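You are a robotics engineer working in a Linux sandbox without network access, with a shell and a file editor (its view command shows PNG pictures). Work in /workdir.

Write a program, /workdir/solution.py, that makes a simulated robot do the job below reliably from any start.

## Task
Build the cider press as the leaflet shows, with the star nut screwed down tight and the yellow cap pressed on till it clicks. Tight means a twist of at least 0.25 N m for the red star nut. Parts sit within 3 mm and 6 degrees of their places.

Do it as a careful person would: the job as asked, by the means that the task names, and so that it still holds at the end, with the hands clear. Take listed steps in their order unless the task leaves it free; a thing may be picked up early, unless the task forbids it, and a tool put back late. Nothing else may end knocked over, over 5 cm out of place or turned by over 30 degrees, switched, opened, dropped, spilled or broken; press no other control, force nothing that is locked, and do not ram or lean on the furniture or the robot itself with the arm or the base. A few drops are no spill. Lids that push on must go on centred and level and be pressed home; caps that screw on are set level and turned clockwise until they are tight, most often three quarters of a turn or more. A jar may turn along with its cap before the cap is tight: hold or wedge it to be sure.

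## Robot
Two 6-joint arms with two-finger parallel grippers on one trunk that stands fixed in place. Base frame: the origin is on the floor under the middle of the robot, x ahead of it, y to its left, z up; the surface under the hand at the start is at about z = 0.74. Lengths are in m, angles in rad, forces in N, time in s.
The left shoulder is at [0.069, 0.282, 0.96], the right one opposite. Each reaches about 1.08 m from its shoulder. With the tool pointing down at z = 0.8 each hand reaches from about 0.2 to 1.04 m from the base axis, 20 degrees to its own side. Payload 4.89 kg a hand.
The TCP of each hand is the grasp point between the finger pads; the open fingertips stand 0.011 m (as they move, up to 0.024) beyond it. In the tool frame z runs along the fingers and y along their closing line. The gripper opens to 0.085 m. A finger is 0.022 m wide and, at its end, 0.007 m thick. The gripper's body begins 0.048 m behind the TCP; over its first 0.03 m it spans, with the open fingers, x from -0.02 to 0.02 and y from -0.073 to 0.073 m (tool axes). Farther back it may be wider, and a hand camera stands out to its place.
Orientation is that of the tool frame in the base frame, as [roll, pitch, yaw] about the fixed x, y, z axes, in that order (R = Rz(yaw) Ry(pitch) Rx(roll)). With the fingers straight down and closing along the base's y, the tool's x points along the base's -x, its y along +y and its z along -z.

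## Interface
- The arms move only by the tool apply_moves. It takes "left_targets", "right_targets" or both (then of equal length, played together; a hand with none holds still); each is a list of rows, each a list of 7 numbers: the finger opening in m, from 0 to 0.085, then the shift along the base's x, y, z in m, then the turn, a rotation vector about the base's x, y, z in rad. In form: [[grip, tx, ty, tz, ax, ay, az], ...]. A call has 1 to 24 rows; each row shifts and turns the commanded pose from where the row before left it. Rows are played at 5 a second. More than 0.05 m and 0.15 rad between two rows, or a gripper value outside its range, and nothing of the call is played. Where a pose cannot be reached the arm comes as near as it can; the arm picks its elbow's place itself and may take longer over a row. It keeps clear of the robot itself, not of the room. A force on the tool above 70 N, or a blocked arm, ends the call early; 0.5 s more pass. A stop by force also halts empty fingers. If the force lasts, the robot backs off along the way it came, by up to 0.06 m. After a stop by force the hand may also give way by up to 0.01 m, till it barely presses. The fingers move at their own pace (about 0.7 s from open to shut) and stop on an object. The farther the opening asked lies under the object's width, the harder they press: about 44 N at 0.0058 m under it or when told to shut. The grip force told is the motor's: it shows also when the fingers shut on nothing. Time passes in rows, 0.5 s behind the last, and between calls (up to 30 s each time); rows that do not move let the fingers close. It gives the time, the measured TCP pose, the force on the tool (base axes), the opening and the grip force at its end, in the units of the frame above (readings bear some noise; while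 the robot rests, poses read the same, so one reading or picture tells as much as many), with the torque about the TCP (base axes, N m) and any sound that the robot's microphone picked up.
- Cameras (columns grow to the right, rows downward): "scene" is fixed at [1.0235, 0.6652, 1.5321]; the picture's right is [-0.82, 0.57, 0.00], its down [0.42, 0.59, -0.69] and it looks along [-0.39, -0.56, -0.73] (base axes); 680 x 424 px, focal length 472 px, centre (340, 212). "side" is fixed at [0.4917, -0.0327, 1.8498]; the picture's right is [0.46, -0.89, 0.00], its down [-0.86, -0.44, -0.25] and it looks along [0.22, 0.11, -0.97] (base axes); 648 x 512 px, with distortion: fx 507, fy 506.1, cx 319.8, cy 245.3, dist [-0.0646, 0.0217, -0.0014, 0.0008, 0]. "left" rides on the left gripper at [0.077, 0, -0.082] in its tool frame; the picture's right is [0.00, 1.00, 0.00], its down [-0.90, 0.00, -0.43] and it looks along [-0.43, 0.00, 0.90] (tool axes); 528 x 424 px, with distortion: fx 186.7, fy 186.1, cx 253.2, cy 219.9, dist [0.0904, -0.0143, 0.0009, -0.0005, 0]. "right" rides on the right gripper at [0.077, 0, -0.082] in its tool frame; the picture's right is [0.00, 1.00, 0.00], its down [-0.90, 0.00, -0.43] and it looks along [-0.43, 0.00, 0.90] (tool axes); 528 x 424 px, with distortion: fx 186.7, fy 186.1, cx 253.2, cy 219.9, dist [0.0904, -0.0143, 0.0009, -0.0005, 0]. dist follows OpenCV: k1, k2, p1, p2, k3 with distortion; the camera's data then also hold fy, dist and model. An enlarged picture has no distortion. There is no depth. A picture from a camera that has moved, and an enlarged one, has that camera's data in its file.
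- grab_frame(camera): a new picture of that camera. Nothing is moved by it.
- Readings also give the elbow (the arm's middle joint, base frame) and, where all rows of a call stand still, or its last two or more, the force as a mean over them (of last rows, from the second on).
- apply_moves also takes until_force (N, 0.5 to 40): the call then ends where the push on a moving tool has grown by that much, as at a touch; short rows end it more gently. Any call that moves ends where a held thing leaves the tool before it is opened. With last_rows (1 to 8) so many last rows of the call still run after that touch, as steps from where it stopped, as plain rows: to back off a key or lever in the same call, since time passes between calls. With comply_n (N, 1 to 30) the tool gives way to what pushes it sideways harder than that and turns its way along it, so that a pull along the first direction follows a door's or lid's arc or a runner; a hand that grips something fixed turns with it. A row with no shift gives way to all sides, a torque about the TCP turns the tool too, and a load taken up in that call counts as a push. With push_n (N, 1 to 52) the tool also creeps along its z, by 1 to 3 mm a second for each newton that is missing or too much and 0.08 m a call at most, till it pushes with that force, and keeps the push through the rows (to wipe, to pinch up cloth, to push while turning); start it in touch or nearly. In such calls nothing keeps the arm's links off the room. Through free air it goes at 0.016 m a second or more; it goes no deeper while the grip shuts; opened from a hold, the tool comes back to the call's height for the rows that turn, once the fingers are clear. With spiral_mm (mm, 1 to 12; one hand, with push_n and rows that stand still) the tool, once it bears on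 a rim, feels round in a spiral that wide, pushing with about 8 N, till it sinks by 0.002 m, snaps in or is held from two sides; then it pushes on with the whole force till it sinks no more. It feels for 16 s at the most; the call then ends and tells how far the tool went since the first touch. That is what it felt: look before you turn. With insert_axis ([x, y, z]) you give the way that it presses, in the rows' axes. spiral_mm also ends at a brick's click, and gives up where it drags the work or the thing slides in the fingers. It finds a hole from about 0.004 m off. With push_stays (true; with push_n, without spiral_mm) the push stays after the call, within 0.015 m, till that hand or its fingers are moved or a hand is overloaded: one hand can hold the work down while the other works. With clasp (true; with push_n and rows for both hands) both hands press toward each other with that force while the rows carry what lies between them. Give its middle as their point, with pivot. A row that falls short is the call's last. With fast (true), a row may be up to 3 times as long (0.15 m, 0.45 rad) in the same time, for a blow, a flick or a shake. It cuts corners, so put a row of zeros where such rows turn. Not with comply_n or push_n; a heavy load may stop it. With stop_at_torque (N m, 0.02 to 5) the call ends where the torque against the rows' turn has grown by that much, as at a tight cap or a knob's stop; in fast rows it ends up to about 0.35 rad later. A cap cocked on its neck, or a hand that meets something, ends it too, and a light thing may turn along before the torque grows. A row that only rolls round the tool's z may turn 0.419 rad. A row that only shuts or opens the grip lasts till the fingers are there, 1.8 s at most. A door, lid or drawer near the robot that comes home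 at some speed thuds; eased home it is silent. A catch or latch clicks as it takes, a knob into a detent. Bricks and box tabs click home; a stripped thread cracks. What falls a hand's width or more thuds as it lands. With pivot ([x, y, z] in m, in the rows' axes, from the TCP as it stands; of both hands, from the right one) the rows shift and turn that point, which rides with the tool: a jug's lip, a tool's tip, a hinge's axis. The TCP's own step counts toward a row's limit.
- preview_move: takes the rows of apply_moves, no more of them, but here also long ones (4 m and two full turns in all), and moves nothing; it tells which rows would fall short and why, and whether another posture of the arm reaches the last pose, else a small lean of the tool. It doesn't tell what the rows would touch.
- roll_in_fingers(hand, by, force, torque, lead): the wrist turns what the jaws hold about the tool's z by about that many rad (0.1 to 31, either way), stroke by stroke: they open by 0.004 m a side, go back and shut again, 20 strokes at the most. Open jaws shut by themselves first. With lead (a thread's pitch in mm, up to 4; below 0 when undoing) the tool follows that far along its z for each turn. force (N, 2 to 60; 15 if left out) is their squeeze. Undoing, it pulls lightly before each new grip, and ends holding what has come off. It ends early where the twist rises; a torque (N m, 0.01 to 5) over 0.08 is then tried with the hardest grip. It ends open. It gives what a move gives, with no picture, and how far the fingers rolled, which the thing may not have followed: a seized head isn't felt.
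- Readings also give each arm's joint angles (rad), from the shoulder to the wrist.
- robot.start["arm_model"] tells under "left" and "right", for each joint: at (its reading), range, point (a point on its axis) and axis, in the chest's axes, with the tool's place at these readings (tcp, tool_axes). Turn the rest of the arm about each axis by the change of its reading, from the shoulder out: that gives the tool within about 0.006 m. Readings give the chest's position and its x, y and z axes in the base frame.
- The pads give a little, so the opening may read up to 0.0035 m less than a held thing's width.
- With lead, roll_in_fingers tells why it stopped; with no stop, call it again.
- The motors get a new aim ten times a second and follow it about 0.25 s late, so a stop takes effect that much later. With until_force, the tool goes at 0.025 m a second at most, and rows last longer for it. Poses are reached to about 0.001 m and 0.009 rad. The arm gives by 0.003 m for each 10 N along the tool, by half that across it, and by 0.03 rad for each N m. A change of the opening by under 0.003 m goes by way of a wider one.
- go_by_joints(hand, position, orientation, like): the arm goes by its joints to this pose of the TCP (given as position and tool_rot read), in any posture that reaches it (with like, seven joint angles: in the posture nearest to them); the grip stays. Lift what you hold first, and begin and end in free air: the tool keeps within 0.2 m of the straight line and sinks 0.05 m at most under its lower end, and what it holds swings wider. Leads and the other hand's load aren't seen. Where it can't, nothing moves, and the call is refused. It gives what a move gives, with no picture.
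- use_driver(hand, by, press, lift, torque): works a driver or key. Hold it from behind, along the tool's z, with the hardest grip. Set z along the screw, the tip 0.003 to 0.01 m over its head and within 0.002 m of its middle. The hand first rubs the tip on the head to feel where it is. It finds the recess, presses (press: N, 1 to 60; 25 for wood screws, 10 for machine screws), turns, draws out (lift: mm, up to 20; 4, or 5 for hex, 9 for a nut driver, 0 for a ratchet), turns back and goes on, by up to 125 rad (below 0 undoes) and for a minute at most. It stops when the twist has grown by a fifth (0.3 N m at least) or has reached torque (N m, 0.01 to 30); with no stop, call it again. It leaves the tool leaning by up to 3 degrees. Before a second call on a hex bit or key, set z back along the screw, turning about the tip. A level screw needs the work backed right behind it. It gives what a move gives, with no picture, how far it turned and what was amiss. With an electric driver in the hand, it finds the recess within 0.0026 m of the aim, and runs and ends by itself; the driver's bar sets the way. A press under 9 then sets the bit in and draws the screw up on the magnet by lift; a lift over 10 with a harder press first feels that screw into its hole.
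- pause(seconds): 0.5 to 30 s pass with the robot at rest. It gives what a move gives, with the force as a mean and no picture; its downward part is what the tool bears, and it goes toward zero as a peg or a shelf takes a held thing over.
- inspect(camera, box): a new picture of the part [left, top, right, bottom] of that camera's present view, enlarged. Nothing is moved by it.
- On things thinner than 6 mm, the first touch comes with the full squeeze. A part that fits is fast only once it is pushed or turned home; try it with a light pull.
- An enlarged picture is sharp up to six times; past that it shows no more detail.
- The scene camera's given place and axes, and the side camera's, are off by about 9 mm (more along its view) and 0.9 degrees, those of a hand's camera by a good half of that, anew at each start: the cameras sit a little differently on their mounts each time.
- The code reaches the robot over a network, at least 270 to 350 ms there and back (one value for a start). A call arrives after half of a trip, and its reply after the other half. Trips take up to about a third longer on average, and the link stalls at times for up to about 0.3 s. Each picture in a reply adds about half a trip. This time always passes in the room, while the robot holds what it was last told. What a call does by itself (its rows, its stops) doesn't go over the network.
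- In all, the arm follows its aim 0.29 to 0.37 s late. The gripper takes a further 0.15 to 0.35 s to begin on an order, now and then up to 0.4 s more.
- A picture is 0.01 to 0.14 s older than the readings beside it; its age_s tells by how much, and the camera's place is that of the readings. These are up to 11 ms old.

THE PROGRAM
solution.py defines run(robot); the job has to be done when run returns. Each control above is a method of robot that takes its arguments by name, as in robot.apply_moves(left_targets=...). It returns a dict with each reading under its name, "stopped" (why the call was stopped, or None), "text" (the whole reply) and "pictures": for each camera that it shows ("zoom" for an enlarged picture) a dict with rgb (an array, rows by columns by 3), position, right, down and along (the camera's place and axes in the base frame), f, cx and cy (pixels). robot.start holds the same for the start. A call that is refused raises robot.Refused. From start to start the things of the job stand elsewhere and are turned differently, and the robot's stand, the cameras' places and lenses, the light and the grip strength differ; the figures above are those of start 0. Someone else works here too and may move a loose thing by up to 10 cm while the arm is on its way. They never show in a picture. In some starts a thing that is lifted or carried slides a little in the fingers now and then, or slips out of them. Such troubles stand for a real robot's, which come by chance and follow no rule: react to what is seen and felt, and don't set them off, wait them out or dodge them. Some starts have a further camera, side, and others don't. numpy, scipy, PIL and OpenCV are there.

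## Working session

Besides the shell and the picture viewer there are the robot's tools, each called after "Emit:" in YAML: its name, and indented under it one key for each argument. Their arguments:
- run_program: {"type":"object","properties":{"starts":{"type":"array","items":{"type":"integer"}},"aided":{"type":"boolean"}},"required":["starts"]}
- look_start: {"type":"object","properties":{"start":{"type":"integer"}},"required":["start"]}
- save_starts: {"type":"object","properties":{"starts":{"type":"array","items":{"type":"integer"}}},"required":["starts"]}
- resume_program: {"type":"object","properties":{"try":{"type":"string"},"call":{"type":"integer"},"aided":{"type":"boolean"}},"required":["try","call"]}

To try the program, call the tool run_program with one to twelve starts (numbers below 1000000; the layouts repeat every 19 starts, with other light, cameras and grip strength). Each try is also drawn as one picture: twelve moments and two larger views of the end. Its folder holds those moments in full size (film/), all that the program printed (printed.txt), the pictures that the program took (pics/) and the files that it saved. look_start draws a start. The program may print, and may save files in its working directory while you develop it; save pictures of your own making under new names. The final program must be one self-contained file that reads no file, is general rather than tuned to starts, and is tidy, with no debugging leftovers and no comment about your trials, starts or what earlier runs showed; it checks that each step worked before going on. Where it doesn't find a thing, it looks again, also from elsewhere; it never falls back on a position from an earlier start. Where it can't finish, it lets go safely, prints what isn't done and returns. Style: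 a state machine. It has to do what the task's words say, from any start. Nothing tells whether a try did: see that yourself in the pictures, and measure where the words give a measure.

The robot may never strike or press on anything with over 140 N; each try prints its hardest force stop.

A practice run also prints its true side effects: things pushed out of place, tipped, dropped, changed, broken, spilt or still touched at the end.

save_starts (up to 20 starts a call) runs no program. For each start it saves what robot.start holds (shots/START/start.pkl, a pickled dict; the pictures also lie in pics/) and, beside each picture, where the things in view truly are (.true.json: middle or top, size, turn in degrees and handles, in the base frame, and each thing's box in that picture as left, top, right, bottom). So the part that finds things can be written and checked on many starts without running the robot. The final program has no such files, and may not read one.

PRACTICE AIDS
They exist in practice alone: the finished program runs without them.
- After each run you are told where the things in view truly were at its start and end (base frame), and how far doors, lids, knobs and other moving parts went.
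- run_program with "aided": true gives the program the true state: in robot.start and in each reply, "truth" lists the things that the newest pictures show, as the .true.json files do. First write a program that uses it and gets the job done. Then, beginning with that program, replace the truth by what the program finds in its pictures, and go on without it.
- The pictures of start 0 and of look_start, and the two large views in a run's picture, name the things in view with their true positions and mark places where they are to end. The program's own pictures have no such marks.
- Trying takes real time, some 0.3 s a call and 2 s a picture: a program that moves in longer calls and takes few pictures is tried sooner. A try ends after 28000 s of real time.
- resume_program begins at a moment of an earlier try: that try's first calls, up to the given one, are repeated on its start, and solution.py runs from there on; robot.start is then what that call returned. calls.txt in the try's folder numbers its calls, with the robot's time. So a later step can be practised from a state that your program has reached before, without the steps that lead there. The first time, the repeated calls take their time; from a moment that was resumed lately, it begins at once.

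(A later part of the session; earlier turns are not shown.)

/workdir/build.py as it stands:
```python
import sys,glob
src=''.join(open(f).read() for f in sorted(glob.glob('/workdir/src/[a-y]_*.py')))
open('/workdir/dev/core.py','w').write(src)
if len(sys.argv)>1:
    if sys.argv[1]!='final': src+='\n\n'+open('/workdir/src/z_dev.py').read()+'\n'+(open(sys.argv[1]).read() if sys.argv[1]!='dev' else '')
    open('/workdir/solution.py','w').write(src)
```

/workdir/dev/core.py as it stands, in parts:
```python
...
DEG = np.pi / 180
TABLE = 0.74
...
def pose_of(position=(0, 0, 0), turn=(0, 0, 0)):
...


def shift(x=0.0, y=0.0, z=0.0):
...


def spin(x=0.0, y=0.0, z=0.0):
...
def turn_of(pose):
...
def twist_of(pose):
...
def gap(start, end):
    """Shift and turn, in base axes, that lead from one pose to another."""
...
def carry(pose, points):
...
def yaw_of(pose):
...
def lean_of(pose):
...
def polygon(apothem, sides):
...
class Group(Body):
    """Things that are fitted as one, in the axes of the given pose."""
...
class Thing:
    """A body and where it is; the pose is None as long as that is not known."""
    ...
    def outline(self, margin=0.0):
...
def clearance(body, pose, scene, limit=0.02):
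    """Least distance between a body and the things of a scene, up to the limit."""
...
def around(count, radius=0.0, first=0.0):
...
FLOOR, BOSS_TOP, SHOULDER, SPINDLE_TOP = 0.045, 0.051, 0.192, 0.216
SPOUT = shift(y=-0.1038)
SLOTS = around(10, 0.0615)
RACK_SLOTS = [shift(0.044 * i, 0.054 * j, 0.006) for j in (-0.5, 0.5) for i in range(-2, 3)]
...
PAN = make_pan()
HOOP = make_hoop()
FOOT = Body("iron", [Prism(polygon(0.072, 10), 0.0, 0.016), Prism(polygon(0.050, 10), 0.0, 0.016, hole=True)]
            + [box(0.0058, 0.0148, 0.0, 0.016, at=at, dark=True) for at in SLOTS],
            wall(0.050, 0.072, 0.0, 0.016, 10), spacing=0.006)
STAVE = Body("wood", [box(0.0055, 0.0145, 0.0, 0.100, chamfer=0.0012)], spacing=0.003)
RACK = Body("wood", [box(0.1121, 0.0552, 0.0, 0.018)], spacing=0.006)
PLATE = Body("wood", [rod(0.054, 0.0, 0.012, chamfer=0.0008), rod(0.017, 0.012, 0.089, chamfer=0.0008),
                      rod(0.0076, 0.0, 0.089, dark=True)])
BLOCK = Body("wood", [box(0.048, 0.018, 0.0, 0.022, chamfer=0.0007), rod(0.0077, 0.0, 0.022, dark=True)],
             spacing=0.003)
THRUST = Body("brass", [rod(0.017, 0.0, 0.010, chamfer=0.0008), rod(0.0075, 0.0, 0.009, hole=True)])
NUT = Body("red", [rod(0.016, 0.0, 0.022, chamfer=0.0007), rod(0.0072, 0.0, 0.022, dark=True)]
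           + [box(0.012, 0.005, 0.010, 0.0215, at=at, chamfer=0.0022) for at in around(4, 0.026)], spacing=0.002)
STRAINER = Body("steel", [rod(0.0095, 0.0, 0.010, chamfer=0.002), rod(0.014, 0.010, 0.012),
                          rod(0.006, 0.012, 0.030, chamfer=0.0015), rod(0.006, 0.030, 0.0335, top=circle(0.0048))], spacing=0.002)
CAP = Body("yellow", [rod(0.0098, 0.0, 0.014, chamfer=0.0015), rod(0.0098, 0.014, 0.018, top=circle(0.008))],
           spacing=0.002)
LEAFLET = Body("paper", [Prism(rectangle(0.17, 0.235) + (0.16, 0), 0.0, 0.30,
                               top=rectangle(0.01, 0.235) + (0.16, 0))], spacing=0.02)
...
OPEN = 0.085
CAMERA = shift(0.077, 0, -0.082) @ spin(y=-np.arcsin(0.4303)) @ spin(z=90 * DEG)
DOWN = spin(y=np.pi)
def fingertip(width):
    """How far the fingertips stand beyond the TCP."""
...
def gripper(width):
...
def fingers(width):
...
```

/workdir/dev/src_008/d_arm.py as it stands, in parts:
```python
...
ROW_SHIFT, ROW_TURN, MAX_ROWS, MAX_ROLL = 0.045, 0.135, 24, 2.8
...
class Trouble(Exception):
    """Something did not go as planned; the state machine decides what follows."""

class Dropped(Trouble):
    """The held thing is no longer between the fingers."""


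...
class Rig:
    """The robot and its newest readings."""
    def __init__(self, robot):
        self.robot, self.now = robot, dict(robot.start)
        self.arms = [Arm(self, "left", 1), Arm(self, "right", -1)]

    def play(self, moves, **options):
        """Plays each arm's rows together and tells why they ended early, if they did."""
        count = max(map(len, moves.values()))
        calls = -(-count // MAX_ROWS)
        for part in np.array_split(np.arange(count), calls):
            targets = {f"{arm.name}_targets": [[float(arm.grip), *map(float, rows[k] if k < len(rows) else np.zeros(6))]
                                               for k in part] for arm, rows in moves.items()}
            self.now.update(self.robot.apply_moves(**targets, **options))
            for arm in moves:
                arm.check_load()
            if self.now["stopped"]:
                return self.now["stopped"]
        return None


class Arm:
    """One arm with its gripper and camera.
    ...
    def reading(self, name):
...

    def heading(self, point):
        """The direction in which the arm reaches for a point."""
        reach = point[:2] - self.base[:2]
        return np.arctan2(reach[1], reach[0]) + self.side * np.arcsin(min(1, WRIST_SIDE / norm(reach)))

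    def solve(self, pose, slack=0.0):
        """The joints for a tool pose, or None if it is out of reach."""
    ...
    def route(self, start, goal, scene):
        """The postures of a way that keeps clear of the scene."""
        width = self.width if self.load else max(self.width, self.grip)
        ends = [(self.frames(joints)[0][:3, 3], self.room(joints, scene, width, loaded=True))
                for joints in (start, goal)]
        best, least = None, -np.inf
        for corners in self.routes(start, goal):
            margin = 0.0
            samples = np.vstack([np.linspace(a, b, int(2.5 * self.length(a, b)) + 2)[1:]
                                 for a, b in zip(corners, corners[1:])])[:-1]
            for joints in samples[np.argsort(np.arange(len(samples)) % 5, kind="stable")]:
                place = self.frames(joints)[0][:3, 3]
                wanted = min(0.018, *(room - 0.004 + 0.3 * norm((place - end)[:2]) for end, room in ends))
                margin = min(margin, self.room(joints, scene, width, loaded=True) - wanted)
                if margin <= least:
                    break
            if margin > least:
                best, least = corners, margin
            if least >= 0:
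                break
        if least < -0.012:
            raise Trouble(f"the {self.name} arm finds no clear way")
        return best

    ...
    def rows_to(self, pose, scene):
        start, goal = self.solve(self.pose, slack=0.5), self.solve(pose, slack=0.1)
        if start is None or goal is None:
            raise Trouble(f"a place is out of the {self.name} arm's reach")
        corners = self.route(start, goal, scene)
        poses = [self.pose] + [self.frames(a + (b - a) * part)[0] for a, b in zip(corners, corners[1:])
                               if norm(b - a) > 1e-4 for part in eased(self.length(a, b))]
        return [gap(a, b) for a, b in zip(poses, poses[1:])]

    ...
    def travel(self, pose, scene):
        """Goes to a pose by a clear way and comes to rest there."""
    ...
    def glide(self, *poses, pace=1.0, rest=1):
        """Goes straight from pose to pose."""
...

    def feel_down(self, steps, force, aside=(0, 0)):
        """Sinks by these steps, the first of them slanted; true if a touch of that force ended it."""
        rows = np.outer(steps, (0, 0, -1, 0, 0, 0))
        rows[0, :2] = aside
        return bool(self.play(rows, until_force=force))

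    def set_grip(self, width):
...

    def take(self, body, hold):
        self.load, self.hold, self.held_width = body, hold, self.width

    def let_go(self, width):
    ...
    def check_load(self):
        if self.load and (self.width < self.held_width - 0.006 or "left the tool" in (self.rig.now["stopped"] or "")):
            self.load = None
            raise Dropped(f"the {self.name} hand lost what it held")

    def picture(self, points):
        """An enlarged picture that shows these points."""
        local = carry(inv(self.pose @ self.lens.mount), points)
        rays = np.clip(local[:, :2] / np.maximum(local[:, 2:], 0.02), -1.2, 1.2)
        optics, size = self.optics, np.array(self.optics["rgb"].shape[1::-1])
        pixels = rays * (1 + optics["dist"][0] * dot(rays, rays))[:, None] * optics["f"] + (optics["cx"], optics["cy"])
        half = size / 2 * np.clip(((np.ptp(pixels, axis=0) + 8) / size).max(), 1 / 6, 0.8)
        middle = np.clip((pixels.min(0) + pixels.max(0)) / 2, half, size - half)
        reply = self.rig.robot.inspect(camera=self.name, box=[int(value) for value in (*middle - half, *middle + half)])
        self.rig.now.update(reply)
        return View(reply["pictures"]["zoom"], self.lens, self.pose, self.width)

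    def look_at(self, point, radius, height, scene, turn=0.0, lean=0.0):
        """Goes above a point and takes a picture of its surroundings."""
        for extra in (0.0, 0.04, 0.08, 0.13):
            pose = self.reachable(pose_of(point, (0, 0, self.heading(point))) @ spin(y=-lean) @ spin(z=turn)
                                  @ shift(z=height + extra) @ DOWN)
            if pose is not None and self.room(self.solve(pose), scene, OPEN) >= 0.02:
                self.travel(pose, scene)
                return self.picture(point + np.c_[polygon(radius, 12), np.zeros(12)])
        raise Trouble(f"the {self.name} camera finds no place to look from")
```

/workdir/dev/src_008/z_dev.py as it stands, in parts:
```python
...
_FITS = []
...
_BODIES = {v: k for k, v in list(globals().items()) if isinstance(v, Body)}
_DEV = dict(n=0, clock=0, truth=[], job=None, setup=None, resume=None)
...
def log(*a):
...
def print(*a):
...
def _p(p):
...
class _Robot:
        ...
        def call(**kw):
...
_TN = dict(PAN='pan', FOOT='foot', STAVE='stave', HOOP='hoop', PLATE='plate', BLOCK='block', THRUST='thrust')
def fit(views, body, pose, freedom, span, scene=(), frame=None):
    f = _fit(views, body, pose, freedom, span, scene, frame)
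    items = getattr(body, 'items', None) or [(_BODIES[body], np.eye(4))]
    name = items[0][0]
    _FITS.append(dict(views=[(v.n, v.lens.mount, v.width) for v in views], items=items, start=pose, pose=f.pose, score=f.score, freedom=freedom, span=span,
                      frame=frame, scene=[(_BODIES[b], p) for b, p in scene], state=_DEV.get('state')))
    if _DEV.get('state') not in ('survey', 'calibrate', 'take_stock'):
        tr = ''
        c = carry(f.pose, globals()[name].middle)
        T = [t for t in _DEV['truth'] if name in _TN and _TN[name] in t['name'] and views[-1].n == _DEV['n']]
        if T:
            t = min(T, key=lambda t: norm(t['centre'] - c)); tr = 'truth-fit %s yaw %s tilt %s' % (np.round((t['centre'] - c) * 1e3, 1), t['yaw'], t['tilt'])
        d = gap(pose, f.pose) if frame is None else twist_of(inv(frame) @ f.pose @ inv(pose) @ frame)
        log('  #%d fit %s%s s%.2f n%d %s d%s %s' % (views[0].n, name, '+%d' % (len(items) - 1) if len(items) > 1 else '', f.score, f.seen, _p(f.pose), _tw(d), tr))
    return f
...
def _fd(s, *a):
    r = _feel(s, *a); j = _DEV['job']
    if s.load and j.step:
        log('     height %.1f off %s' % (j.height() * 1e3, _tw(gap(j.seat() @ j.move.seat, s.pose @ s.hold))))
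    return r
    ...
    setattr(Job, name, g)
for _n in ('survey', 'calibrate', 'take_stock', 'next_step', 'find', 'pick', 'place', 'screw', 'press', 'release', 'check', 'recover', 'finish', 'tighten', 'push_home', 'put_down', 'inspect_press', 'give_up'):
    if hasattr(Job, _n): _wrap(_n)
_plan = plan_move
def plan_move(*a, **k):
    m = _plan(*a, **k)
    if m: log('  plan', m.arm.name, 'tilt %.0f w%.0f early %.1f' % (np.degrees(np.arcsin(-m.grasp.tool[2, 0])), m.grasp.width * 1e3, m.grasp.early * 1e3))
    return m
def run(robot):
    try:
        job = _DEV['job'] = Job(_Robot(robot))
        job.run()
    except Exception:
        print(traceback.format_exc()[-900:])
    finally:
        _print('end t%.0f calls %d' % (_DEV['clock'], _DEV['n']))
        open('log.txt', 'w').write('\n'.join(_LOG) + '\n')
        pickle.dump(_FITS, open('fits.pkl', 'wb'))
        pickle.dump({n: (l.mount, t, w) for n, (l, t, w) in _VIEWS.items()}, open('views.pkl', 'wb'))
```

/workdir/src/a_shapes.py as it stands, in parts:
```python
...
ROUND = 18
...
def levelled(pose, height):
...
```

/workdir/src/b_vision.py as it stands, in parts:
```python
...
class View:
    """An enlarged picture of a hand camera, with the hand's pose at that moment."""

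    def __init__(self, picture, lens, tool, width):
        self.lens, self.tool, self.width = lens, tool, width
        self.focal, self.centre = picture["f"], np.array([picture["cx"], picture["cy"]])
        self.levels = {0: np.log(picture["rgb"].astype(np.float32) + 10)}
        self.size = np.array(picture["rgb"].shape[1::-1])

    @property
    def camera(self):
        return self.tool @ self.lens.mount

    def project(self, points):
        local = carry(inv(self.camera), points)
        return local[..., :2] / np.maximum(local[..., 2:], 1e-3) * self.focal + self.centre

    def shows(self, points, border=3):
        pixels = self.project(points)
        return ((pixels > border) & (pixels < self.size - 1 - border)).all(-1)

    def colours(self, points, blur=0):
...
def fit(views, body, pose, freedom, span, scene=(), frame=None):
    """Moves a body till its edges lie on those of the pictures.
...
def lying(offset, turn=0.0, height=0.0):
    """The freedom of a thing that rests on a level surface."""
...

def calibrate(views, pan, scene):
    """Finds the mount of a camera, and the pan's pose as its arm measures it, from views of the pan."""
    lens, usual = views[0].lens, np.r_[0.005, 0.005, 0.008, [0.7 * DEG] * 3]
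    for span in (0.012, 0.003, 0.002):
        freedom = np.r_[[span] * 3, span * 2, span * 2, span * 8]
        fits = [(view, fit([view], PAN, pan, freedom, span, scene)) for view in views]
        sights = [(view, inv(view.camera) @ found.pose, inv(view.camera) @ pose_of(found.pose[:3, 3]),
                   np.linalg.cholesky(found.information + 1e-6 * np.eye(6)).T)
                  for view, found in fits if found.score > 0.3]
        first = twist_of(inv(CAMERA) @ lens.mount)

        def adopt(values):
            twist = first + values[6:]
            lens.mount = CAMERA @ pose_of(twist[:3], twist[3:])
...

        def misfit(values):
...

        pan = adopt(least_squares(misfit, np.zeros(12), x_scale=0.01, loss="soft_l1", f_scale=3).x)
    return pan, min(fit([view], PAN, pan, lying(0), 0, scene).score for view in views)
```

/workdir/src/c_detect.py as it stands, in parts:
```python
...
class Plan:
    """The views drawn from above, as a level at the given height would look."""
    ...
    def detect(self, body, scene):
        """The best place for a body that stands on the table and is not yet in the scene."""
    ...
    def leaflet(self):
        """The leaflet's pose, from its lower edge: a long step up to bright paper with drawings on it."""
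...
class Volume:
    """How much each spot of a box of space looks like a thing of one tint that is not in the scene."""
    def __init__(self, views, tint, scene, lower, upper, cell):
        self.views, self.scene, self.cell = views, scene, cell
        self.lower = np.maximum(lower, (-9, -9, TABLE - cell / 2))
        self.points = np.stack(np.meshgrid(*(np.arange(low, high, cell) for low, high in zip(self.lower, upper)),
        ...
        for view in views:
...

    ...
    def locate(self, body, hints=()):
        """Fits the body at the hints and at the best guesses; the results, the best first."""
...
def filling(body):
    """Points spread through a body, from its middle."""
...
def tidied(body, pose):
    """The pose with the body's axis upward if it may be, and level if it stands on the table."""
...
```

```bash
cd /workdir; sed -i 's/TABLE - cell \/ 2))/TABLE - cell))/' src/c_detect.py; cat > src/e_steps.py <<'E'


# ---------------------------------------------------------------- steps and grasps

Grasp = namedtuple("Grasp", "tool width opening early cost")
Move = namedtuple("Move", "arm grasp taken seated")

# A part, its seat and how it gets there. turns are the ways in which it may sit, entries the
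# heights above the seat at which it may first touch something, and gate is the shift from the
# seat to where it is brought first, clear of everything.
Step = namedtuple("Step", "name body seat turns entries gate grasps")

# Where a fallen part can be pinched: a point, the heading across the closing line, and the width.
PINCHES = {
    STRAINER: [((0, 0, 0.026), 0, 0.012), ((0, 0, 0.011), 0, 0.028)],
    FOOT: [((0.061, 0, 0.008), 90, 0.022)],
    STAVE: [((0, 0, height), heading, width) for height in (0.088, 0.065) for heading, width in ((0, 0.029), (90, 0.011))],
    HOOP: [((0.087, 0, 0.008), 0, 0.018)] + [(at[:3, 3] + (0, 0, 0.011), 90 + yaw_of(at) / DEG, 0.017)
                                             for at in around(8, 0.065)[1:4]],
    PLATE: [((0, 0, 0.072), 0, 0.034)],
    BLOCK: [((along, 0, 0.011), 0, 0.036) for along in (0, 0.035)],
    THRUST: [((0, 0, 0.005), 0, 0.034)],
    NUT: [((0, 0, 0.015), 0, 0.076), ((0.03, 0, 0.016), 0, 0.01)],
    CAP: [((0, 0, 0.009), 0, 0.0196)]}


def grasps(at, width, depth, tilts, headings=(0,), slack=0.014, early=0.0, cost=0.0):
    """Ways to pinch a part from above, with the pads' hold centred below a point of its top.

    A positive tilt points the fingers along the heading, with the camera low behind them.
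    early is how far above its seat the part has to be let go.
    """
    pad = np.array(list(itertools.product(np.linspace(-0.011, 0.011, 12), [0], np.linspace(-0.037, 0, 20))))
    found = []
    for heading, tilt in itertools.product(headings, tilts):
        hand = spin(y=-tilt * DEG) @ DOWN
        points = carry(hand, pad + (0, 0, fingertip(width)))
        rise = -depth - points[:, 2].min()
        along = -points[points[:, 2] + rise < 0, 0].mean()
        found.append(Grasp(pose_of(at, (0, 0, heading * DEG)) @ shift(along, 0, rise) @ hand,
                           width, min(OPEN, width + slack), early, cost + abs(tilt) / 60))
    return found


def grasps_as_it_lies(body, pose):
    """Ways to pinch a part from above, in whatever pose it is."""
    frames = [(turn @ pose_of(at, (0, 0, heading * DEG)), width)
              for at, heading, width in PINCHES[body] for turn in body.alike[::len(body.turns)]]
    if body is BLOCK:
        frames += [(shift(along, 0, 0.011) @ spin(x=np.pi / 2), 0.022) for along in (0, 0.035, -0.035)]
    found = []
    for frame, width in frames:
        up = (pose @ frame)[2, :3]
        upright = frame @ spin(y=np.arctan2(up[0], up[2]))
        for depth, slack, cost in ((0.015, 0.014, 0.0), (0.009, 0.014, 0.3), (0.009, 0.007, 0.6)):
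            found += [grasp._replace(tool=upright @ grasp.tool) for grasp in
                      grasps((0, 0, 0.005), width, depth, range(-56, 57, 8), (0, 180), slack, cost=cost)]
    return [grasp for grasp in found if (pose @ grasp.tool)[2, 2] < -0.5
            and clearance(gripper(grasp.opening), grasp.tool, [(body, np.eye(4))], 0.002) > 0.001]


def leaflet_steps():
    slanted = (0, 15, -15, 30, -30)
    stave_grasps = [grasp for along in (0.0, 0.004, -0.004) for grasp in grasps(
        (0, along, 0.1), 0.011, 0.02, (30, 36, 42, -30, -36, -42), [90], slack=0.010, cost=50 * abs(along))]

    def step(name, body, seat, entries, ways, gate=None):
        return Step(name, body, seat, body.turns, entries, shift(z=entries[0] + 0.012) if gate is None else gate, ways)

    def threaded(name, body, height, ways, *entries):
        return step(name, body, shift(z=height), [SPINDLE_TOP - height, SHOULDER + 0.002 - height, *entries], ways)

    return [
        step("strainer", STRAINER, SPOUT @ shift(z=0.0345), [0.0205, 0.01],
             grasps((0, 0, 0.0335), 0.012, 0.012, slanted)),
        step("foot ring", FOOT, shift(z=FLOOR), [0.006],
             grasps((0.061, 0, 0.016), 0.022, 0.0125, (-36, -42, 36, 42), (90, -90), slack=0.01, early=0.0035),
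             shift(z=0.183)),
        *(step("stave", STAVE, slot @ shift(z=FLOOR), [0.016], stave_grasps, shift(0.02, 0, 0.112)) for slot in SLOTS),
        step("top hoop", HOOP, shift(z=0.132), [0.013],
             grasps((0.089, 0, 0.016), 0.018, 0.013, slanted)
             + grasps((0.089, 0, 0.016), 0.018, 0.013, slanted, [180], cost=1.0), shift(z=0.096)),
        threaded("pressing plate", PLATE, 0.061,
                 grasps((0, 0, 0.089), 0.034, 0.024, (24, 30, 36, -24, -30, -36), slack=0.01, early=0.002), 0.087),
        threaded("pressure block", BLOCK, 0.150, grasps((0, 0, 0.022), 0.036, 0.015, slanted)),
        threaded("thrust ring", THRUST, 0.172, grasps((0, 0, 0.010), 0.034, 0.008, slanted)),
        threaded("star nut", NUT, 0.182, grasps((0, 0, 0.0215), 0.076, 0.014, [0], early=0.01)),
        threaded("yellow cap", CAP, 0.206, grasps((0, 0, 0.018), 0.0196, 0.014, slanted, early=0.001))]


def detour(body, spot, rest, ways):
    """The step that puts a part down on the table, turned from upright by rest."""
    rest = shift(z=-carry(rest, body.hull)[:, 2].min()) @ pose_of(-carry(rest, body.middle) * (1, 1, 0)) @ rest
    return Step("detour", body, shift(*spot, TABLE), [turn @ rest for turn in around(ROUND)], [0.0], shift(z=0.025), ways)


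def misplacement(body, pose, seat):
    """How far a part is from a seat: sideways, in height and in angle."""
    relative = min((inv(seat) @ pose @ turn for turn in body.alike), key=lambda pose: norm(turn_of(pose)))
    angle = lean_of(relative) if body.round or body is NUT else norm(turn_of(relative))
    return np.array([norm(relative[:2, 3]), np.abs(carry(relative, body.hull) - body.hull)[:, 2].max(), angle])


def awkwardness(joints):
    elbow, pitch, lean, roll = joints[2:]
    return (0.15 * abs(roll) + 2 * max(0, abs(roll) - 2.4) + 3 * max(0, 0.6 - elbow)
            + 3 * max(0, elbow - 2.3) + 0.3 * abs(lean) + 0.5 * max(0, pitch))


def easiest(arm, grasp, poses, rise, scene):
    """The cost and the number of the pose at which the arm can best hold a part."""
    options = []
    for number, tool in enumerate(pose @ grasp.tool for pose in poses):
        postures = [arm.solve(shift(z=height) @ tool) for height in (0, rise) if tool[2, 2] < -0.45]
        if postures and all(joints is not None for joints in postures):
            options.append((max(map(awkwardness, postures)), number, postures[0]))
    best = (np.inf, None)
    for cost, number, joints in sorted(options, key=lambda option: option[0]):
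        if cost < best[0]:
            room = min(arm.room(joints, scene, width, 0.005) for width in (grasp.width, grasp.opening))
            if room > 0.0003:
                best = min(best, (cost + 250 * (0.005 - room), number))
    return best


def plan_move(arms, step, starts, seat, scene, failed=()):
    """Chooses the arm and the grasp, one of the part's like poses and the turn at which it is seated.

    No starts are given for a part that is already held.
    """
    best, least = None, np.inf
    seats = [seat @ turn for turn in step.turns]
    for arm, grasp in sorted(itertools.product(arms, step.grasps), key=lambda pair: pair[1].cost):
        cost = grasp.cost + 2 * max(0, -arm.side * (starts or seats)[0][1, 3]) + sum(
            arm is move.arm and np.allclose(grasp.tool, move.grasp.tool) for move in failed)
        if cost >= least:
            continue
        picking, taken = easiest(arm, grasp, starts, 0.05, scene) if starts else (0, None)
        if cost + picking >= least:
            continue
        placing, seated = easiest(arm, grasp, [shift(z=grasp.early) @ pose for pose in seats],
                                  step.gate[2, 3] - grasp.early, scene)
        if cost + picking + placing < least:
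            best, least = Move(arm, grasp, taken, step.turns[seated]), cost + picking + placing
    return best
E
cat > src/f_job.py <<'E'


# ---------------------------------------------------------------- the job

RECOGNISED = 0.5
SEATED = np.array([0.0022, 0.0022, 4.5 * DEG])
TIGHT = 0.45
MAX_TRIES = 8
NUDGES = np.array([(0, 0), (0, 0), (1, 0), (-1, 0), (0, 1), (0, -1)]) * 0.0015
STILL = np.zeros(6)


class Moved(Trouble):
    """The press or the rack is not where it was."""

    def __init__(self, name, things):
        super().__init__(f"the {name} is not where it was")
        self.things = things


class Job:
    """The state machine. Each state is a method that returns the next state.

    step is the leaflet's present step. goal is what the hand is doing for it: that step
    itself, or a detour that puts the part down on the table to be taken anew.
    """

    def __init__(self, robot):
        self.rig = Rig(robot)
        self.steps = leaflet_steps()
        self.pan, self.rack, self.leaflet = Thing(PAN), Thing(RACK), Thing(LEAFLET)
        self.parts = {step.body: Thing(step.body) for step in self.steps if step.body is not STAVE}
        self.staves = [Thing(STAVE) for _ in RACK_SLOTS]
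        self.racked, self.built, self.spots, self.survey_views = [], [], [], []
        self.step = self.goal = self.part = self.move = self.moved = None
        self.failed = []
        self.tries = 0

    def run(self):
        state = self.survey
        while state:
            try:
                state = state()
            except Trouble as trouble:
                print(f"{self.step.name if self.step else 'survey'}: {trouble}")
                self.tries += 1
                if isinstance(trouble, Moved):
                    self.moved = trouble.things
                state = self.recover if self.tries < MAX_TRIES else self.give_up

    # What is where

    def scene(self, *without):
        things = [self.pan, self.rack, self.leaflet, *self.staves, *self.parts.values()]
        return [thing for thing in things if thing.pose is not None and thing not in without]

    def seat(self, step=None):
        """Where the present part is to go."""
        step = step or self.goal
        if step is not self.step:
            return step.seat
        if step.body is STAVE:
            return self.parts[FOOT].pose @ shift(z=-FLOOR) @ step.seat
        return self.pan.pose @ step.seat

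    def aim(self, offset):
        """The tool's pose that holds the part at this offset from its seat."""
        return self.seat() @ offset @ self.move.seated @ inv(self.move.arm.hold)

    def height(self):
        """How far the held part is above its seat."""
        return self.move.arm.pose[2, 3] - self.aim(np.eye(4))[2, 3]

    def is_seated(self):
        return (misplacement(self.part.body, self.part.pose, self.seat(self.step)) < SEATED).all()

    def is_on_spindle(self):
        """Whether the nut or the cap is only left to be fastened."""
        return self.part.body in (NUT, CAP) and (
            misplacement(self.part.body, self.part.pose, self.seat(self.step)) < (0.004, 0.02, 0.2)).all()

    def track(self, views, things, freedom, span, extra=(), least=0.35):
        """Fits things as one to the views and moves them there if they are recognised.

        Staves in the press only follow, for they lean in their slots.
        """
        origin = things[0].pose
        firm = things[:1] + [thing for thing in things[1:] if thing.body is not STAVE or thing in self.racked]
        found = fit(views, Group(origin, firm), origin, freedom, span, [*self.scene(*firm), *extra])
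        if found.score < least or found.seen < 20:
            return False
        for thing in things:
            thing.pose = found.pose @ inv(origin) @ thing.pose
        return True

    def track_press(self, views, extra=()):
        press, freedom = [self.pan, *self.built], np.array([0.001, 0.001, 0.0006, 0.002, 0.002, 0.01])
        if not any(self.track(views, press, freedom * wider, 0.004 * wider, extra, 0.3) for wider in (1, 3)):
            raise Moved("press", press)

    # Looking

    def park(self, *arms):
        moves = {arm: arm.rows_to(arm.rest, self.scene()) for arm in arms if norm(gap(arm.pose, arm.rest)[:3]) > 0.05}
        if moves:
            self.rig.play(moves)

    def use(self, arm):
        self.park(*(other for other in self.rig.arms if other is not arm))
        return arm

    def sweep(self, turn=0.0):
        """Pictures of the whole table, taken by both hands from above."""
        views = []
        for x, y, z, lean in ((0.52, 0.17, 1.14, 0.12), (0.71, 0.19, 1.16, -0.2),
                              (0.73, 0.47, 1.16, -0.2), (0.52, 0.47, 1.14, 0.12)):
            self.rig.play({arm: arm.rows_to(shift(x, y * arm.side, z) @ spin(y=lean) @ spin(z=turn * arm.side) @ DOWN,
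                                            self.scene()) + [STILL] for arm in self.rig.arms})
            views += [arm.picture(carry(arm.pose @ CAMERA, np.array([(-0.6, -0.8, 1), (0.6, 0.14, 1)])))
                      for arm in self.rig.arms]
        return views

    def look_round(self, point, radius):
        """Pictures of a place from all sides."""
        arm = self.use(self.rig.arms[int(point[1] < 0)])
        arm.grip, views = OPEN, []
        for turn in (-2.2, -0.75, 0.75, 2.2):
            with suppress(NoWay):
                views.append(arm.look_at(point, radius, 0.2, self.scene(), turn, 0.25))
        if len(views) < 2:
            views.append(arm.look_at(point, radius, 0.25, self.scene(), 0.0, 0.45))
        return views

    def examine(self, part, point, hints):
        """Looks for a part close to a point; true if it is there."""
        reach = part.body.radius + 0.035
        views = self.look_round(point, reach)
        if norm(point[:2] - self.pan.pose[:2, 3]) < 0.1:
            with suppress(Moved):
                self.track_press(views)
        volume = Volume(views, part.body.tint, self.scene(part), point - reach, point + reach, reach / 24)
        near = [pose for pose in hints if norm(carry(pose, part.body.middle) - point) < reach]
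        for found in volume.locate(part.body, near)[:1]:
            if found.score > RECOGNISED - 0.08:
                part.pose = found.pose
                return True
        return False

    def search(self, part, hints=()):
        """Looks for a part where it was, then all over the table; true if it is found."""
        if part.pose is not None and self.examine(part, part.middle, [part.pose, *hints]):
            return True
        part.pose, scene = None, self.scene(part)
        self.park(*self.rig.arms)
        views = self.sweep(0.6 * (self.tries % 3))
        standing = Plan(views, 0.015).detect(part.body, scene).pose
        volume = Volume(views, part.body.tint, scene, (0.25, -0.7, 0), (1.1, 0.7, TABLE + 0.24), 0.006)
        poses = [found.pose for found in volume.locate(part.body, [] if standing is None else [standing])]
        places = []
        for pose in poses:
            point = carry(pose, part.body.middle)
            if len(places) < 3 and all(norm(point - place) > 0.04 for place in places):
                places.append(point)
        places += [carry(pose, part.body.middle) for pose in hints[:1]]
        return any(self.examine(part, point, [*poses[:5], *hints]) for point in places)

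    def relocate(self, things):
        """Finds the press or the rack again, with all that is in it."""
        first = things[0]
        if self.track(self.look_round(first.middle, 0.16), things, lying(0.005, 0.05, 0.001), 0.012):
            return
        self.park(*self.rig.arms)
        plan = Plan(self.sweep(), 0.05 if first is self.pan else 0.015)
        found = plan.detect(first.body, self.scene(first, *(thing for thing in things if thing.body is STAVE or thing in self.built)))
        if found.score < 0.3:
            raise Trouble("the press or the rack is not in sight")
        change = min((found.pose @ turn @ inv(first.pose) for turn in first.body.turns), key=lambda pose: abs(yaw_of(pose)))
        for thing in things:
            thing.pose = change @ thing.pose

    def review(self, doubtful=False):
        """Looks how the part sits in the fingers and, if it goes there, where the press stands."""
        arm, body = self.move.arm, self.part.body
        held = Thing(body, arm.pose @ arm.hold)
        basket = carry(self.pan.pose, np.c_[polygon(0.095, 12), np.full(12, 0.055)])
        view = arm.picture(np.r_[held.outline(0.008), basket] if self.goal is self.step else held.outline(0.015))
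        held.pose = view.tool @ arm.hold
        pads = view.tool @ shift(z=fingertip(arm.width) - 0.008)
        firm, slid = (fit([view], body, held.pose, freedom, span, self.scene(), pads) for freedom, span in (
            ((0.0006, 0.0004, 0.0004, 0.006, 0.008, 0.006), 0.002), ((0.004, 0.0004, 0.004, 0.008, 0.08, 0.008), 0.012)))
        margin = 0.0 if doubtful else 0.08 if firm.seen > 68 else 0.25
        found = slid if slid.score > firm.score + margin and slid.seen > 0.8 * firm.seen else firm
        if found.score > 0.42:
            held.pose, arm.hold = found.pose, inv(view.tool) @ found.pose
        if self.goal is self.step:
            self.track_press([view], [held])
            if body is STAVE:
                self.track([view], [self.parts[FOOT]], lying(0.0005, 0.01), 0.001, [held])

    # Planning and moving

    def plan_detour(self, arms, starts, ways, rests):
        """Plans to put the part down on a free spot of the table."""
        body, scene = self.part.body, self.scene(self.part)
        start = (starts[0] if starts else arms[0].pose)[:2, 3]
        spots = sorted(self.spots, key=lambda spot: norm(spot - start) + norm(spot - (0.55, 0)))
        free = [spot for spot in spots if all(
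            clearance(body, shift(*spot, TABLE) @ turn, scene, 0.06) >= 0.06 for turn in around(3))]
        for rest, spot in itertools.product(rests, free[:12:4] or spots):
            self.goal = detour(body, spot, rest, ways)
            move = plan_move(arms, self.goal, starts, self.seat(), scene, self.failed)
            if move:
                return move
        raise Trouble("no way to put it down is in reach")

    def plan_pick(self):
        """Plans to take the part straight to its seat or, if that can't be, to stand it up first."""
        part, arms, self.goal = self.part, self.rig.arms, self.step
        starts = [part.pose @ turn for turn in part.body.alike]
        move = plan_move(arms, self.step, starts, self.seat(), self.scene(part), self.failed)
        if not move:
            starts, side = [part.pose], spin(y=np.pi / 2) @ spin(z=np.pi / 4 * (part.body is NUT))
            flips = part.body.alike[::len(part.body.turns)]
            move = self.plan_detour(arms, starts, grasps_as_it_lies(part.body, part.pose),
                                    [*flips, *(side @ turn for turn in around(2))])
        part.pose = starts[move.taken]
        return move

    def lift(self, arm):
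        """Draws the hand and its load straight up till they are clear."""
        scene, rise = self.scene(), 0.03
        while rise < 0.2 and arm.load and clearance(arm.load, shift(z=rise) @ arm.pose @ arm.hold, scene) < 0.006:
            rise += 0.01
        arm.glide(shift(z=rise) @ arm.pose, pace=0.3, rest=0)

    def lower(self, aside):
        """Lowers the part along its way, slowly where it may touch; true if it got to the end or nearly."""
        goal, arm, early = self.goal, self.move.arm, self.move.grasp.early
        for attempt in range(4):
            height, steps = self.height(), [0.0005]
            while height > early - 0.008:
                nearest = min(height - entry for entry in (*goal.entries, early, -1) if height > entry - 0.004)
                steps.append(0.0015 if nearest < 0.0045 else min(0.04, nearest - 0.003))
                height -= steps[-1]
            arm.feel_down(steps, 6, aside)
            if self.height() < early + (min(0.008, min(goal.entries) / 2) if attempt else 0) + 0.002:
                return True
            if self.height() > goal.entries[0] - 0.002:
                return False
            aside = arm.reading("contact_force")[:2] / 6000
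        return False

    def regrip_nut(self):
        """Lets go of the nut, turns the hand back and takes it by other wings."""
        arm, nut = self.move.arm, self.part
        nut.pose = arm.pose @ arm.hold
        arm.let_go(OPEN)
        back = np.floor((2.75 - arm.roll) / (np.pi / 2)) * np.pi / 2
        arm.glide(shift(z=0.022) @ arm.pose, rest=0)
        arm.play([(0, 0, 0, 0, 0, back / 12)] * 12 + [STILL])
        nut.pose = nut.pose @ spin(z=back)
        if not self.track([arm.picture(nut.outline(0.01))], [nut], lying(0.001, 0.03, 0.002), 0.004):
            raise Trouble("it is not where it was")
        nut.pose = levelled(nut.pose, nut.pose[2, 3])
        arm.glide(nut.pose @ inv(self.move.grasp.tool) if False else nut.pose @ inv(arm.hold), pace=0.5)
        arm.close_on(self.move.grasp.width)

    # States

    def survey(self):
        if self.tries == 0:
            self.rig.play({arm: [np.r_[0, 0, 0.04, 0, 0, 0]] * 2 for arm in self.rig.arms})
        else:
            self.park(*self.rig.arms)
        self.survey_views = self.sweep(0.6 * (self.tries % 3))
        found = Plan(self.survey_views, 0.05).detect(PAN, [])
        if found.score < 0.35:
            raise Trouble("the pan is not in sight")
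        self.pan.pose = found.pose
        return self.calibrate

    def calibrate(self):
        for arm in self.rig.arms:
            middle = self.pan.pose[:3, 3] + (0, 0, FLOOR)
            views = [self.use(arm).look_at(middle, 0.14, height, [self.pan], turn, lean)
                     for turn, height, lean in ((0.0, 0.285, 0.0), (1.7, 0.225, 0.0), (0.0, 0.215, 0.35), (-1.7, 0.225, 0.0))]
            self.pan.pose, score = calibrate(views, self.pan.pose)
            if score < 0.4:
                arm.lens.mount = CAMERA
                raise Trouble(f"the {arm.name} camera's views of the pan disagree")
        return self.take_stock

    def take_stock(self):
        score, pose = Plan(self.survey_views, 0.0).leaflet()
        self.leaflet.pose = pose if score > RECOGNISED else None
        plan = Plan(self.survey_views, 0.015)
        parts = [self.parts[body] for body in (FOOT, HOOP, PLATE, BLOCK, NUT, THRUST, CAP, STRAINER)]
        for thing in (self.rack, *self.staves, *parts):
            thing.pose = None
        found = plan.detect(RACK, self.scene())
        if found.score < 0.4:
            raise Trouble("the rack is not in sight")
        self.rack.pose, self.racked = found.pose, list(self.staves)
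        for stave, slot in zip(self.staves, RACK_SLOTS):
            stave.pose = found.pose @ slot
        for part in parts:
            found = plan.detect(part.body, self.scene())
            part.pose = found.pose if found.score > RECOGNISED else None
        places = [thing.pose[:2, 3] for thing in (self.pan, self.rack, *parts) if thing.pose is not None]
        self.spots = [(a + b) / 2 for a, b in itertools.combinations_with_replacement(places, 2)]
        for part in parts:
            if part.pose is None:
                self.search(part)
        left = self.rig.arms[0].base[:2]
        self.steps[2:12] = sorted(self.steps[2:12], key=lambda step: -norm((self.pan.pose @ step.seat)[:2, 3] - left))
        return self.next_step

    def next_step(self):
        self.step = self.goal = self.steps[0] if self.steps else None
        self.tries, self.failed = 0, []
        if not self.step:
            return self.finish
        if self.step.body is STAVE:
            self.part = min(self.racked, key=lambda stave: norm(stave.pose[:2, 3] - self.rig.arms[0].base[:2]))
        else:
            self.part = self.parts[self.step.body]
        return self.pick if self.part.pose is not None else self.find

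    def find(self):
        if self.moved:
            self.relocate(self.moved)
            self.moved = None
            if self.part in self.racked:
                return self.pick
        seat = self.seat(self.step)
        if not self.search(self.part, [shift(z=height) @ seat for height in (0, *self.step.entries)]):
            raise Trouble("it is not in sight")
        if self.part in self.racked:
            self.racked.remove(self.part)
        return self.accept if self.is_seated() and self.part.body not in self.unfastened else self.pick

    def pick(self):
        part, fasten = self.part, self.is_on_spindle()
        if fasten:
            part.pose = levelled(self.seat(self.step) @ spin(z=yaw_of(inv(self.pan.pose) @ part.pose)), part.pose[2, 3])
        self.move = move = self.plan_pick()
        arm = self.use(move.arm)
        arm.grip = move.grasp.opening
        arm.travel(shift(z=0.045) @ part.pose @ move.grasp.tool, self.scene())
        view = arm.picture(part.outline(0.03 if part in self.racked else 0.012))
        if part in self.racked:
            if not self.track([view], [self.rack, *self.racked], lying(0.003, 0.04, 0.0007), 0.006, least=0.27):
                raise Moved("rack", [self.rack, *self.racked])
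            seen = self.track([view], [part], (0.0005, 0.0005, 0, 0.01, 0.01, 0.005), 0.002, least=0.25)
        else:
            standing = lean_of(part.pose) < 0.01
            seen = self.track([view], [part], lying(0.003, 0.04 * (not part.body.round), 0.0007) if standing
                              else (0.002, 0.002, 0.001, 0.01, 0.01, 0.02), 0.006)
        if not seen:
            raise Trouble("it is not where it was")
        target = part.pose @ move.grasp.tool
        arm.glide(shift(z=0.027) @ target, rest=0)
        if arm.feel_down([0.027], 8) and arm.pose[2, 3] > target[2, 3] + 0.003:
            raise Trouble("the fingers met something on their way down")
        arm.close_on(move.grasp.width)
        error = twist_of(inv(arm.pose) @ target) * (1, 0, 1, 0, 1, 0)
        arm.hold = pose_of(error[:3], error[3:]) @ inv(move.grasp.tool)
        if fasten and self.goal is self.step:
            return self.screw if part.body is NUT else self.press
        arm.take(part.body)
        part.pose = None
        if part in self.racked:
            self.racked.remove(part)
        self.lift(arm)
        return self.place if self.goal is self.step else self.put_down

    def place(self):
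        step, arm = self.step, self.move.arm
        above = shift(z=step.entries[0] + 0.012)
        arm.travel(self.aim(step.gate), self.scene())
        if not np.allclose(step.gate, above):
            self.review()
            arm.glide(self.aim(above), pace=0.6)
        for attempt, nudge in enumerate(NUDGES):
            self.review(doubtful=attempt > 0)
            aim = self.aim(shift(*nudge, step.entries[0] + 0.003))
            arm.glide(aim)
            if step.body is CAP:
                if self.start_cap():
                    return self.press
            elif self.lower(gap(arm.pose, aim)[:2] * 0.8):
                return self.screw if step.body is NUT else self.release
            arm.glide(self.aim(shift(z=step.entries[0] + 0.006)), pace=0.5)
        raise Trouble("it does not go onto its seat")

    def put_down(self):
        arm = self.move.arm
        arm.travel(self.aim(self.goal.gate), self.scene())
        self.review(doubtful=True)
        arm.glide(self.aim(shift(z=0.008)))
        arm.feel_down([0.002] * 12, 4)
        self.part.pose = arm.pose @ arm.hold
        arm.let_go(self.move.grasp.opening)
        self.part.pose = tidied(self.part.body, self.part.pose)
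        arm.glide(shift(z=0.05) @ arm.pose, pace=0.5)
        return self.pick if lean_of(self.part.pose) == 0 else self.find

    def screw(self):
        arm = self.move.arm
        arm.load, self.part.pose = None, arm.pose @ arm.hold
        for _ in range(14):
            stroke = arm.roll + 2.6
            count = int(stroke / (0.3 if self.height() > 0.003 else 0.2)) + 1
            if not arm.play([(0, 0, 0, 0, 0, -stroke / count)] * count, push_n=5, stop_at_torque=0.2):
                self.regrip_nut()
            elif self.height() < 0.003:
                return self.tighten
            else:
                arm.play([(0, 0, 0, 0, 0, min(0.2, (2.7 - arm.roll) / 8))] * 8)
        raise Trouble("it does not run down its thread")

    def tighten(self):
        arm = self.move.arm
        for _ in range(20):
            if abs(arm.reading("wrist_torque")[2]) > TIGHT:
                self.unfastened.discard(NUT)
                return self.release
            if arm.roll < -2.85:
                break
            arm.play([(0, 0, 0, 0, 0, -0.005)] * 3 + [STILL] * 3, push_n=10)
        raise Trouble("it does not get tight")

    def start_cap(self):
        """Feels the cap onto the tip of the spindle; true if it sank onto it."""
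        arm = self.move.arm
        self.rig.heard.clear()
        arm.feel_down([0.0015] * 12, 5)
        arm.play([STILL] * 5, push_n=20, spiral_mm=3, insert_axis=[0, 0, -1])
        return self.rig.clicked() or (self.height() < 0.005 and norm(gap(arm.pose, self.aim(np.eye(4)))[:2]) < 0.004)

    def press(self):
        arm = self.move.arm
        arm.load, self.part.pose = None, arm.pose @ arm.hold
        for force in (25, 32, 40):
            arm.play([STILL] * 5, push_n=force)
            if self.rig.clicked():
                break
        self.unfastened.discard(CAP)
        return self.release

    def release(self):
        arm, seat = self.move.arm, self.seat()
        arm.let_go(self.move.grasp.opening)
        self.part.pose = seat @ spin(z=yaw_of(inv(seat) @ arm.pose @ arm.hold)) if self.part.body is NUT else seat
        arm.glide(shift(z=0.05) @ arm.pose, pace=0.5)
        return self.check

    def check(self):
        arm, part, seat = self.move.arm, self.part, self.seat()
        view = arm.picture(np.r_[part.outline(0.015), carry(self.pan.pose, np.c_[polygon(0.095, 12), np.full(12, 0.055)])])
        self.track_press([view])
        tilt = 0.03 if part.body is STAVE else 0.015
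        seen = self.track([view], [part], (0.001, 0.001, 0.002, tilt, tilt, 0 if part.body.round else 0.03), 0.004, least=0.4)
        if not (seen and self.is_seated()):
            raise Trouble("it does not seem to sit right")
        return self.accept

    def accept(self):
        self.built.append(self.part)
        self.steps.pop(0)
        return self.next_step

    def recover(self):
        if not self.step:
            return self.survey
        if self.move:
            arm = self.move.arm
            self.failed.append(self.move)
            if arm.grip == 0 and not arm.load:
                arm.let_go(min(OPEN, arm.width + 0.012))
            if arm.pose[2, 3] < 1.05 or arm.load:
                self.lift(arm)
            if arm.load:
                held = self.move.grasp._replace(tool=inv(arm.hold), early=0.0)
                self.move = self.plan_detour([arm], [], [held], [np.eye(4), spin(y=np.pi / 2), spin(y=-np.pi / 2)])
                return self.put_down
        return self.find

    def give_up(self):
        for arm in self.rig.arms:
            with suppress(Trouble):
                if arm.load:
                    arm.feel_down([0.02] * 24, 5)
            with suppress(Trouble):
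                if arm.grip == 0:
                    arm.let_go(min(OPEN, arm.width + 0.012))
                    self.lift(arm)
        print("Not done:", ", ".join(step.name for step in self.steps))
        return self.finish

    def finish(self):
        with suppress(Trouble):
            self.park(*self.rig.arms)


def run(robot):
    Job(robot).run()
E
python3 - <<'E'
def rep(a,b):
    global s
    assert s.count(a)==1,(s.count(a),a); s=s.replace(a,b)
p='/workdir/src/f_job.py'; s=open(p).read()
rep("nut.pose @ inv(self.move.grasp.tool) if False else nut.pose @ inv(arm.hold)","nut.pose @ inv(arm.hold)")
rep("        self.failed = []\n        self.tries = 0","        self.unfastened, self.failed, self.tries = {NUT, CAP}, [], 0")
open(p,'w').write(s)
p='/workdir/src/b_vision.py'; s=open(p).read()
rep("def calibrate(views, pan, scene):","def calibrate(views, pan):")
rep("freedom, span, scene)) for view in views]","freedom, span)) for view in views]")
rep("lying(0), 0, scene).score","lying(0), 0).score")
open(p,'w').write(s)
p='/workdir/src/d_arm.py'; s=open(p).read()
rep('''class Dropped(Trouble):
    """The held thing is no longer between the fingers."""
''','''class NoWay(Trouble):
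    """A move was not begun, for want of reach or room."""
''')
rep('''        self.robot, self.now = robot, dict(robot.start)
''','''        self.robot, self.now, self.heard = robot, dict(robot.start), []
''')
rep('''    def play(self, moves, **options):''','''    def call(self, control, **arguments):
        try:
            reply = getattr(self.robot, control)(**arguments)
        except self.robot.Refused as refusal:
            raise Trouble(f"the robot refused: {refusal}") from refusal
        self.now.update(reply)
        self.heard += [line for line in reply["text"].splitlines() if "heard" in line]
        return reply

    def clicked(self):
        return any("snap" in line or "click" in line for line in self.heard)

    def play(self, moves, **options):''')
rep('''            self.now.update(self.robot.apply_moves(**targets, **options))
''','''            self.call("apply_moves", **targets, **options)
''')
rep('''    def heading(self, point):''','''    @property
    def roll(self):
        return self.solve(self.pose, slack=0.5)[5]

    def heading(self, point):''')
rep('raise Trouble(f"the {self.name} arm finds no clear way")','raise NoWay(f"the {self.name} arm finds no clear way")')
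rep('raise Trouble(f"a place is out of','raise NoWay(f"a place is out of')
rep('raise Trouble(f"the {self.name} camera finds','raise NoWay(f"the {self.name} camera finds')
rep('''    def take(self, body, hold):
        self.load, self.hold, self.held_width = body, hold, self.width
''','''    def close_on(self, width):
        self.set_grip(0.0)
        if abs(self.width - width + 0.0005) > 0.0025:
            raise Trouble("the fingers did not close on it")

    def take(self, body):
        self.load, self.held_width = body, self.width
''')
rep("raise Dropped(","raise Trouble(")
rep('''        reply = self.rig.robot.inspect(camera=self.name, box=[int(value) for value in (*middle - half, *middle + half)])
        self.rig.now.update(reply)
''','''        reply = self.rig.call("inspect", camera=self.name, box=[int(value) for value in (*middle - half, *middle + half)])
''')
rep('''pose_of(point, (0, 0, self.heading(point))) @ spin(y=-lean) @ spin(z=turn)
                                  @ shift(z=height + extra) @ DOWN)''','''pose_of(point, (0, 0, self.heading(point) + turn)) @ spin(y=-lean)
                                  @ shift(z=height + extra) @ DOWN)''')
open(p,'w').write(s)
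p='/workdir/src/z_dev.py'; s=open(p).read()
rep("gap(j.seat() @ j.move.seat, s.pose @ s.hold)","gap(j.seat() @ j.move.seated, s.pose @ s.hold)")
rep("'push_home', 'put_down', 'inspect_press', 'give_up')","'put_down', 'give_up')")
rep("'take_stock', 'next_step', 'find'","'take_stock', 'find'")
rep("    if _DEV.get('state') not in ('survey', 'calibrate', 'take_stock'):","    if _DEV.get('state') not in ('survey', 'calibrate', 'take_stock') and not _DEV.get('quiet'):")
rep("_plan = plan_move\n",'''_locate = Volume.locate
_LOCS = []
def _lc(s, body, hints=()):
    _DEV['quiet'] = True; n0 = len(_FITS); t0 = time.process_time()
    r = _locate(s, body, hints)
    _DEV['quiet'] = False; del _FITS[n0:]
    name = _BODIES[body]
    T = [t for t in _DEV['truth'] if name in _TN and _TN[name] in t['name']]
    _LOCS.append(dict(views=[v.n for v in s.views], name=name, scene=[(_BODIES[b], p) for b, p in s.scene], hints=list(hints), lower=s.lower, upper=s.points[-1, -1, -1], cell=s.cell,
                      results=[(f.pose, f.score, f.seen) for f in r], truth=T))
    log('  #%d LOCATE%d %s cpu%.0f' % (_DEV['n'], len(_LOCS) - 1, name, time.process_time() - t0), *['s%.2f n%d %s' % (f.score, f.seen, _p(pose_of(carry(f.pose, body.middle), turn_of(f.pose)))) for f in r[:3]])
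    if T and r:
        t = min(T, key=lambda t: norm(t['centre'] - carry(r[0].pose, body.middle))); log('     truth', np.round(np.array(t['centre']) * 1e3), t['yaw'], t['tilt'])
    return r
Volume.locate = _lc
_seated = Job.is_seated
def _is(s):
    log('     misplacement', misplacement(s.part.body, s.part.pose, s.seat(s.step)) * (1e3, 1e3, 1 / DEG)); return _seated(s)
Job.is_seated = _is
_cal = calibrate
def calibrate(*a):
    r = _cal(*a); log('  calibration %.2f' % r[1]); return r
_plan = plan_move
''')
rep("        pickle.dump(_FITS, open('fits.pkl', 'wb'))","        pickle.dump(_FITS, open('fits.pkl', 'wb')); pickle.dump(_LOCS, open('locs.pkl', 'wb'))")
rep("    if m: log('  plan', m.arm.name,","    log('  plan', a[1].name, 'none' if not m else '')\n    if m: log('     ', m.arm.name,")
open(p,'w').write(s)
E
python3 build.py dev; python3 -m pyflakes dev/core.py 2>/dev/null; cd dev; python3 -c "
from vt import *
for b in PINCHES:
    for P in (shift(.6,0,TABLE),shift(.6,0,TABLE+.01)@spin(y=1.57)):
        t=time.time(); g=grasps_as_it_lies(b,P); print(len(g),'%.1fs'%(time.time()-t),end='; ')
    print(len(filling(b)))
"
```

```text
180 0.6s; 140 0.2s; 80
86 0.3s; 0 0.0s; 80
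614 0.9s; 360 0.3s; 80
331 1.0s; 18 0.9s; 80
90 0.4s; 76 0.1s; 80
360 0.4s; 538 0.4s; 80
180 0.1s; 180 0.1s; 80
178 0.5s; 90 0.2s; 80
90 0.4s; 90 0.1s; 80
```

```bash
cd /workdir; python3 - <<'E'
def rep(a,b):
    global s
    assert s.count(a)==1,(s.count(a),a); s=s.replace(a,b)
p='/workdir/src/f_job.py'; s=open(p).read()
rep("self.scene(first, *(thing for thing in things if thing.body is STAVE or thing in self.built)))","self.scene(*things))")
rep('''        arm.glide(shift(z=0.022) @ arm.pose, rest=0)
        arm.play([(0, 0, 0, 0, 0, back / 12)] * 12 + [STILL])
''','''        arm.hold = inv(self.move.grasp.tool)
        arm.glide(levelled(nut.pose, nut.pose[2, 3] + 0.022) @ inv(arm.hold), rest=0)
        arm.play([(0, 0, 0, 0, 0, back / 14)] * 14 + [STILL])
''')
rep('''        nut.pose = nut.pose @ spin(z=back)
''','''        nut.pose = levelled(nut.pose @ spin(z=back), nut.pose[2, 3])
''')
rep('''        nut.pose = levelled(nut.pose, nut.pose[2, 3])
        arm.glide(nut.pose @ inv(arm.hold), pace=0.5)''','''        arm.glide(nut.pose @ inv(arm.hold), pace=0.5)''')
rep('''            stroke = arm.roll + 2.6
            count = int(stroke / (0.3 if self.height() > 0.003 else 0.2)) + 1
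            if not arm.play([(0, 0, 0, 0, 0, -stroke / count)] * count, push_n=5, stop_at_torque=0.2):
''','''            if not arm.turn(-2.6 - arm.roll, push_n=5, stop_at_torque=0.2):
''')
rep('''                arm.play([(0, 0, 0, 0, 0, min(0.2, (2.7 - arm.roll) / 8))] * 8)
''','''                arm.turn(min(1.6, 2.75 - arm.roll))
''')
rep('''            arm.play([(0, 0, 0, 0, 0, -0.005)] * 3 + [STILL] * 3, push_n=10)''','''            arm.play([(0, 0, 0, 0, 0, -0.005)] * 3 + [STILL] * 3, push_n=10)''')
open(p,'w').write(s)
p='/workdir/src/d_arm.py'; s=open(p).read()
rep('''    def feel_down(self''','''    def turn(self, angle, **options):
        """Turns about the vertical, anticlockwise as seen from above."""
        count = int(abs(angle) / ROW_TURN) + 1
        return self.play([(0, 0, 0, 0, 0, angle / count)] * count, **options)

    def feel_down(self''')
open(p,'w').write(s)
E
python3 build.py dev
cat > dev/x4.py <<'E'
import random
_R = random.Random()
_travel = Arm.travel
_dropped = set()
def _tr(s, pose, scene):
    j = _DEV['job']
    key = len(j.steps)
    if not (s.load and _DEV['state'] == 'place' and key not in _dropped): return _travel(s, pose, scene)
    _dropped.add(key); _R.seed(int(j.pan.pose[0, 3] * 1e6) + key)
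    if _R.random() > (0.3 if s.load is STAVE else 0.75): return _travel(s, pose, scene)
    rows = s.rows_to(pose, scene); k = _R.randrange(len(rows))
    rows = [[0.0 if i < k else min(OPEN, s.width + 0.008), *map(float, r)] for i, r in enumerate(rows[:k + 3] + [STILL] * 2)]
    log('  INDUCED DROP at row %d' % k)
    if len(rows) > 24: s.rig.call('apply_moves', **{s.name + '_targets': rows[:-24]})
    s.rig.call('apply_moves', **{s.name + '_targets': rows[-24:]})
    s.load = None; s.set_grip(0.0)
    raise Trouble('induced drop')
Arm.travel = _tr
E
```

```text
(no output)
```

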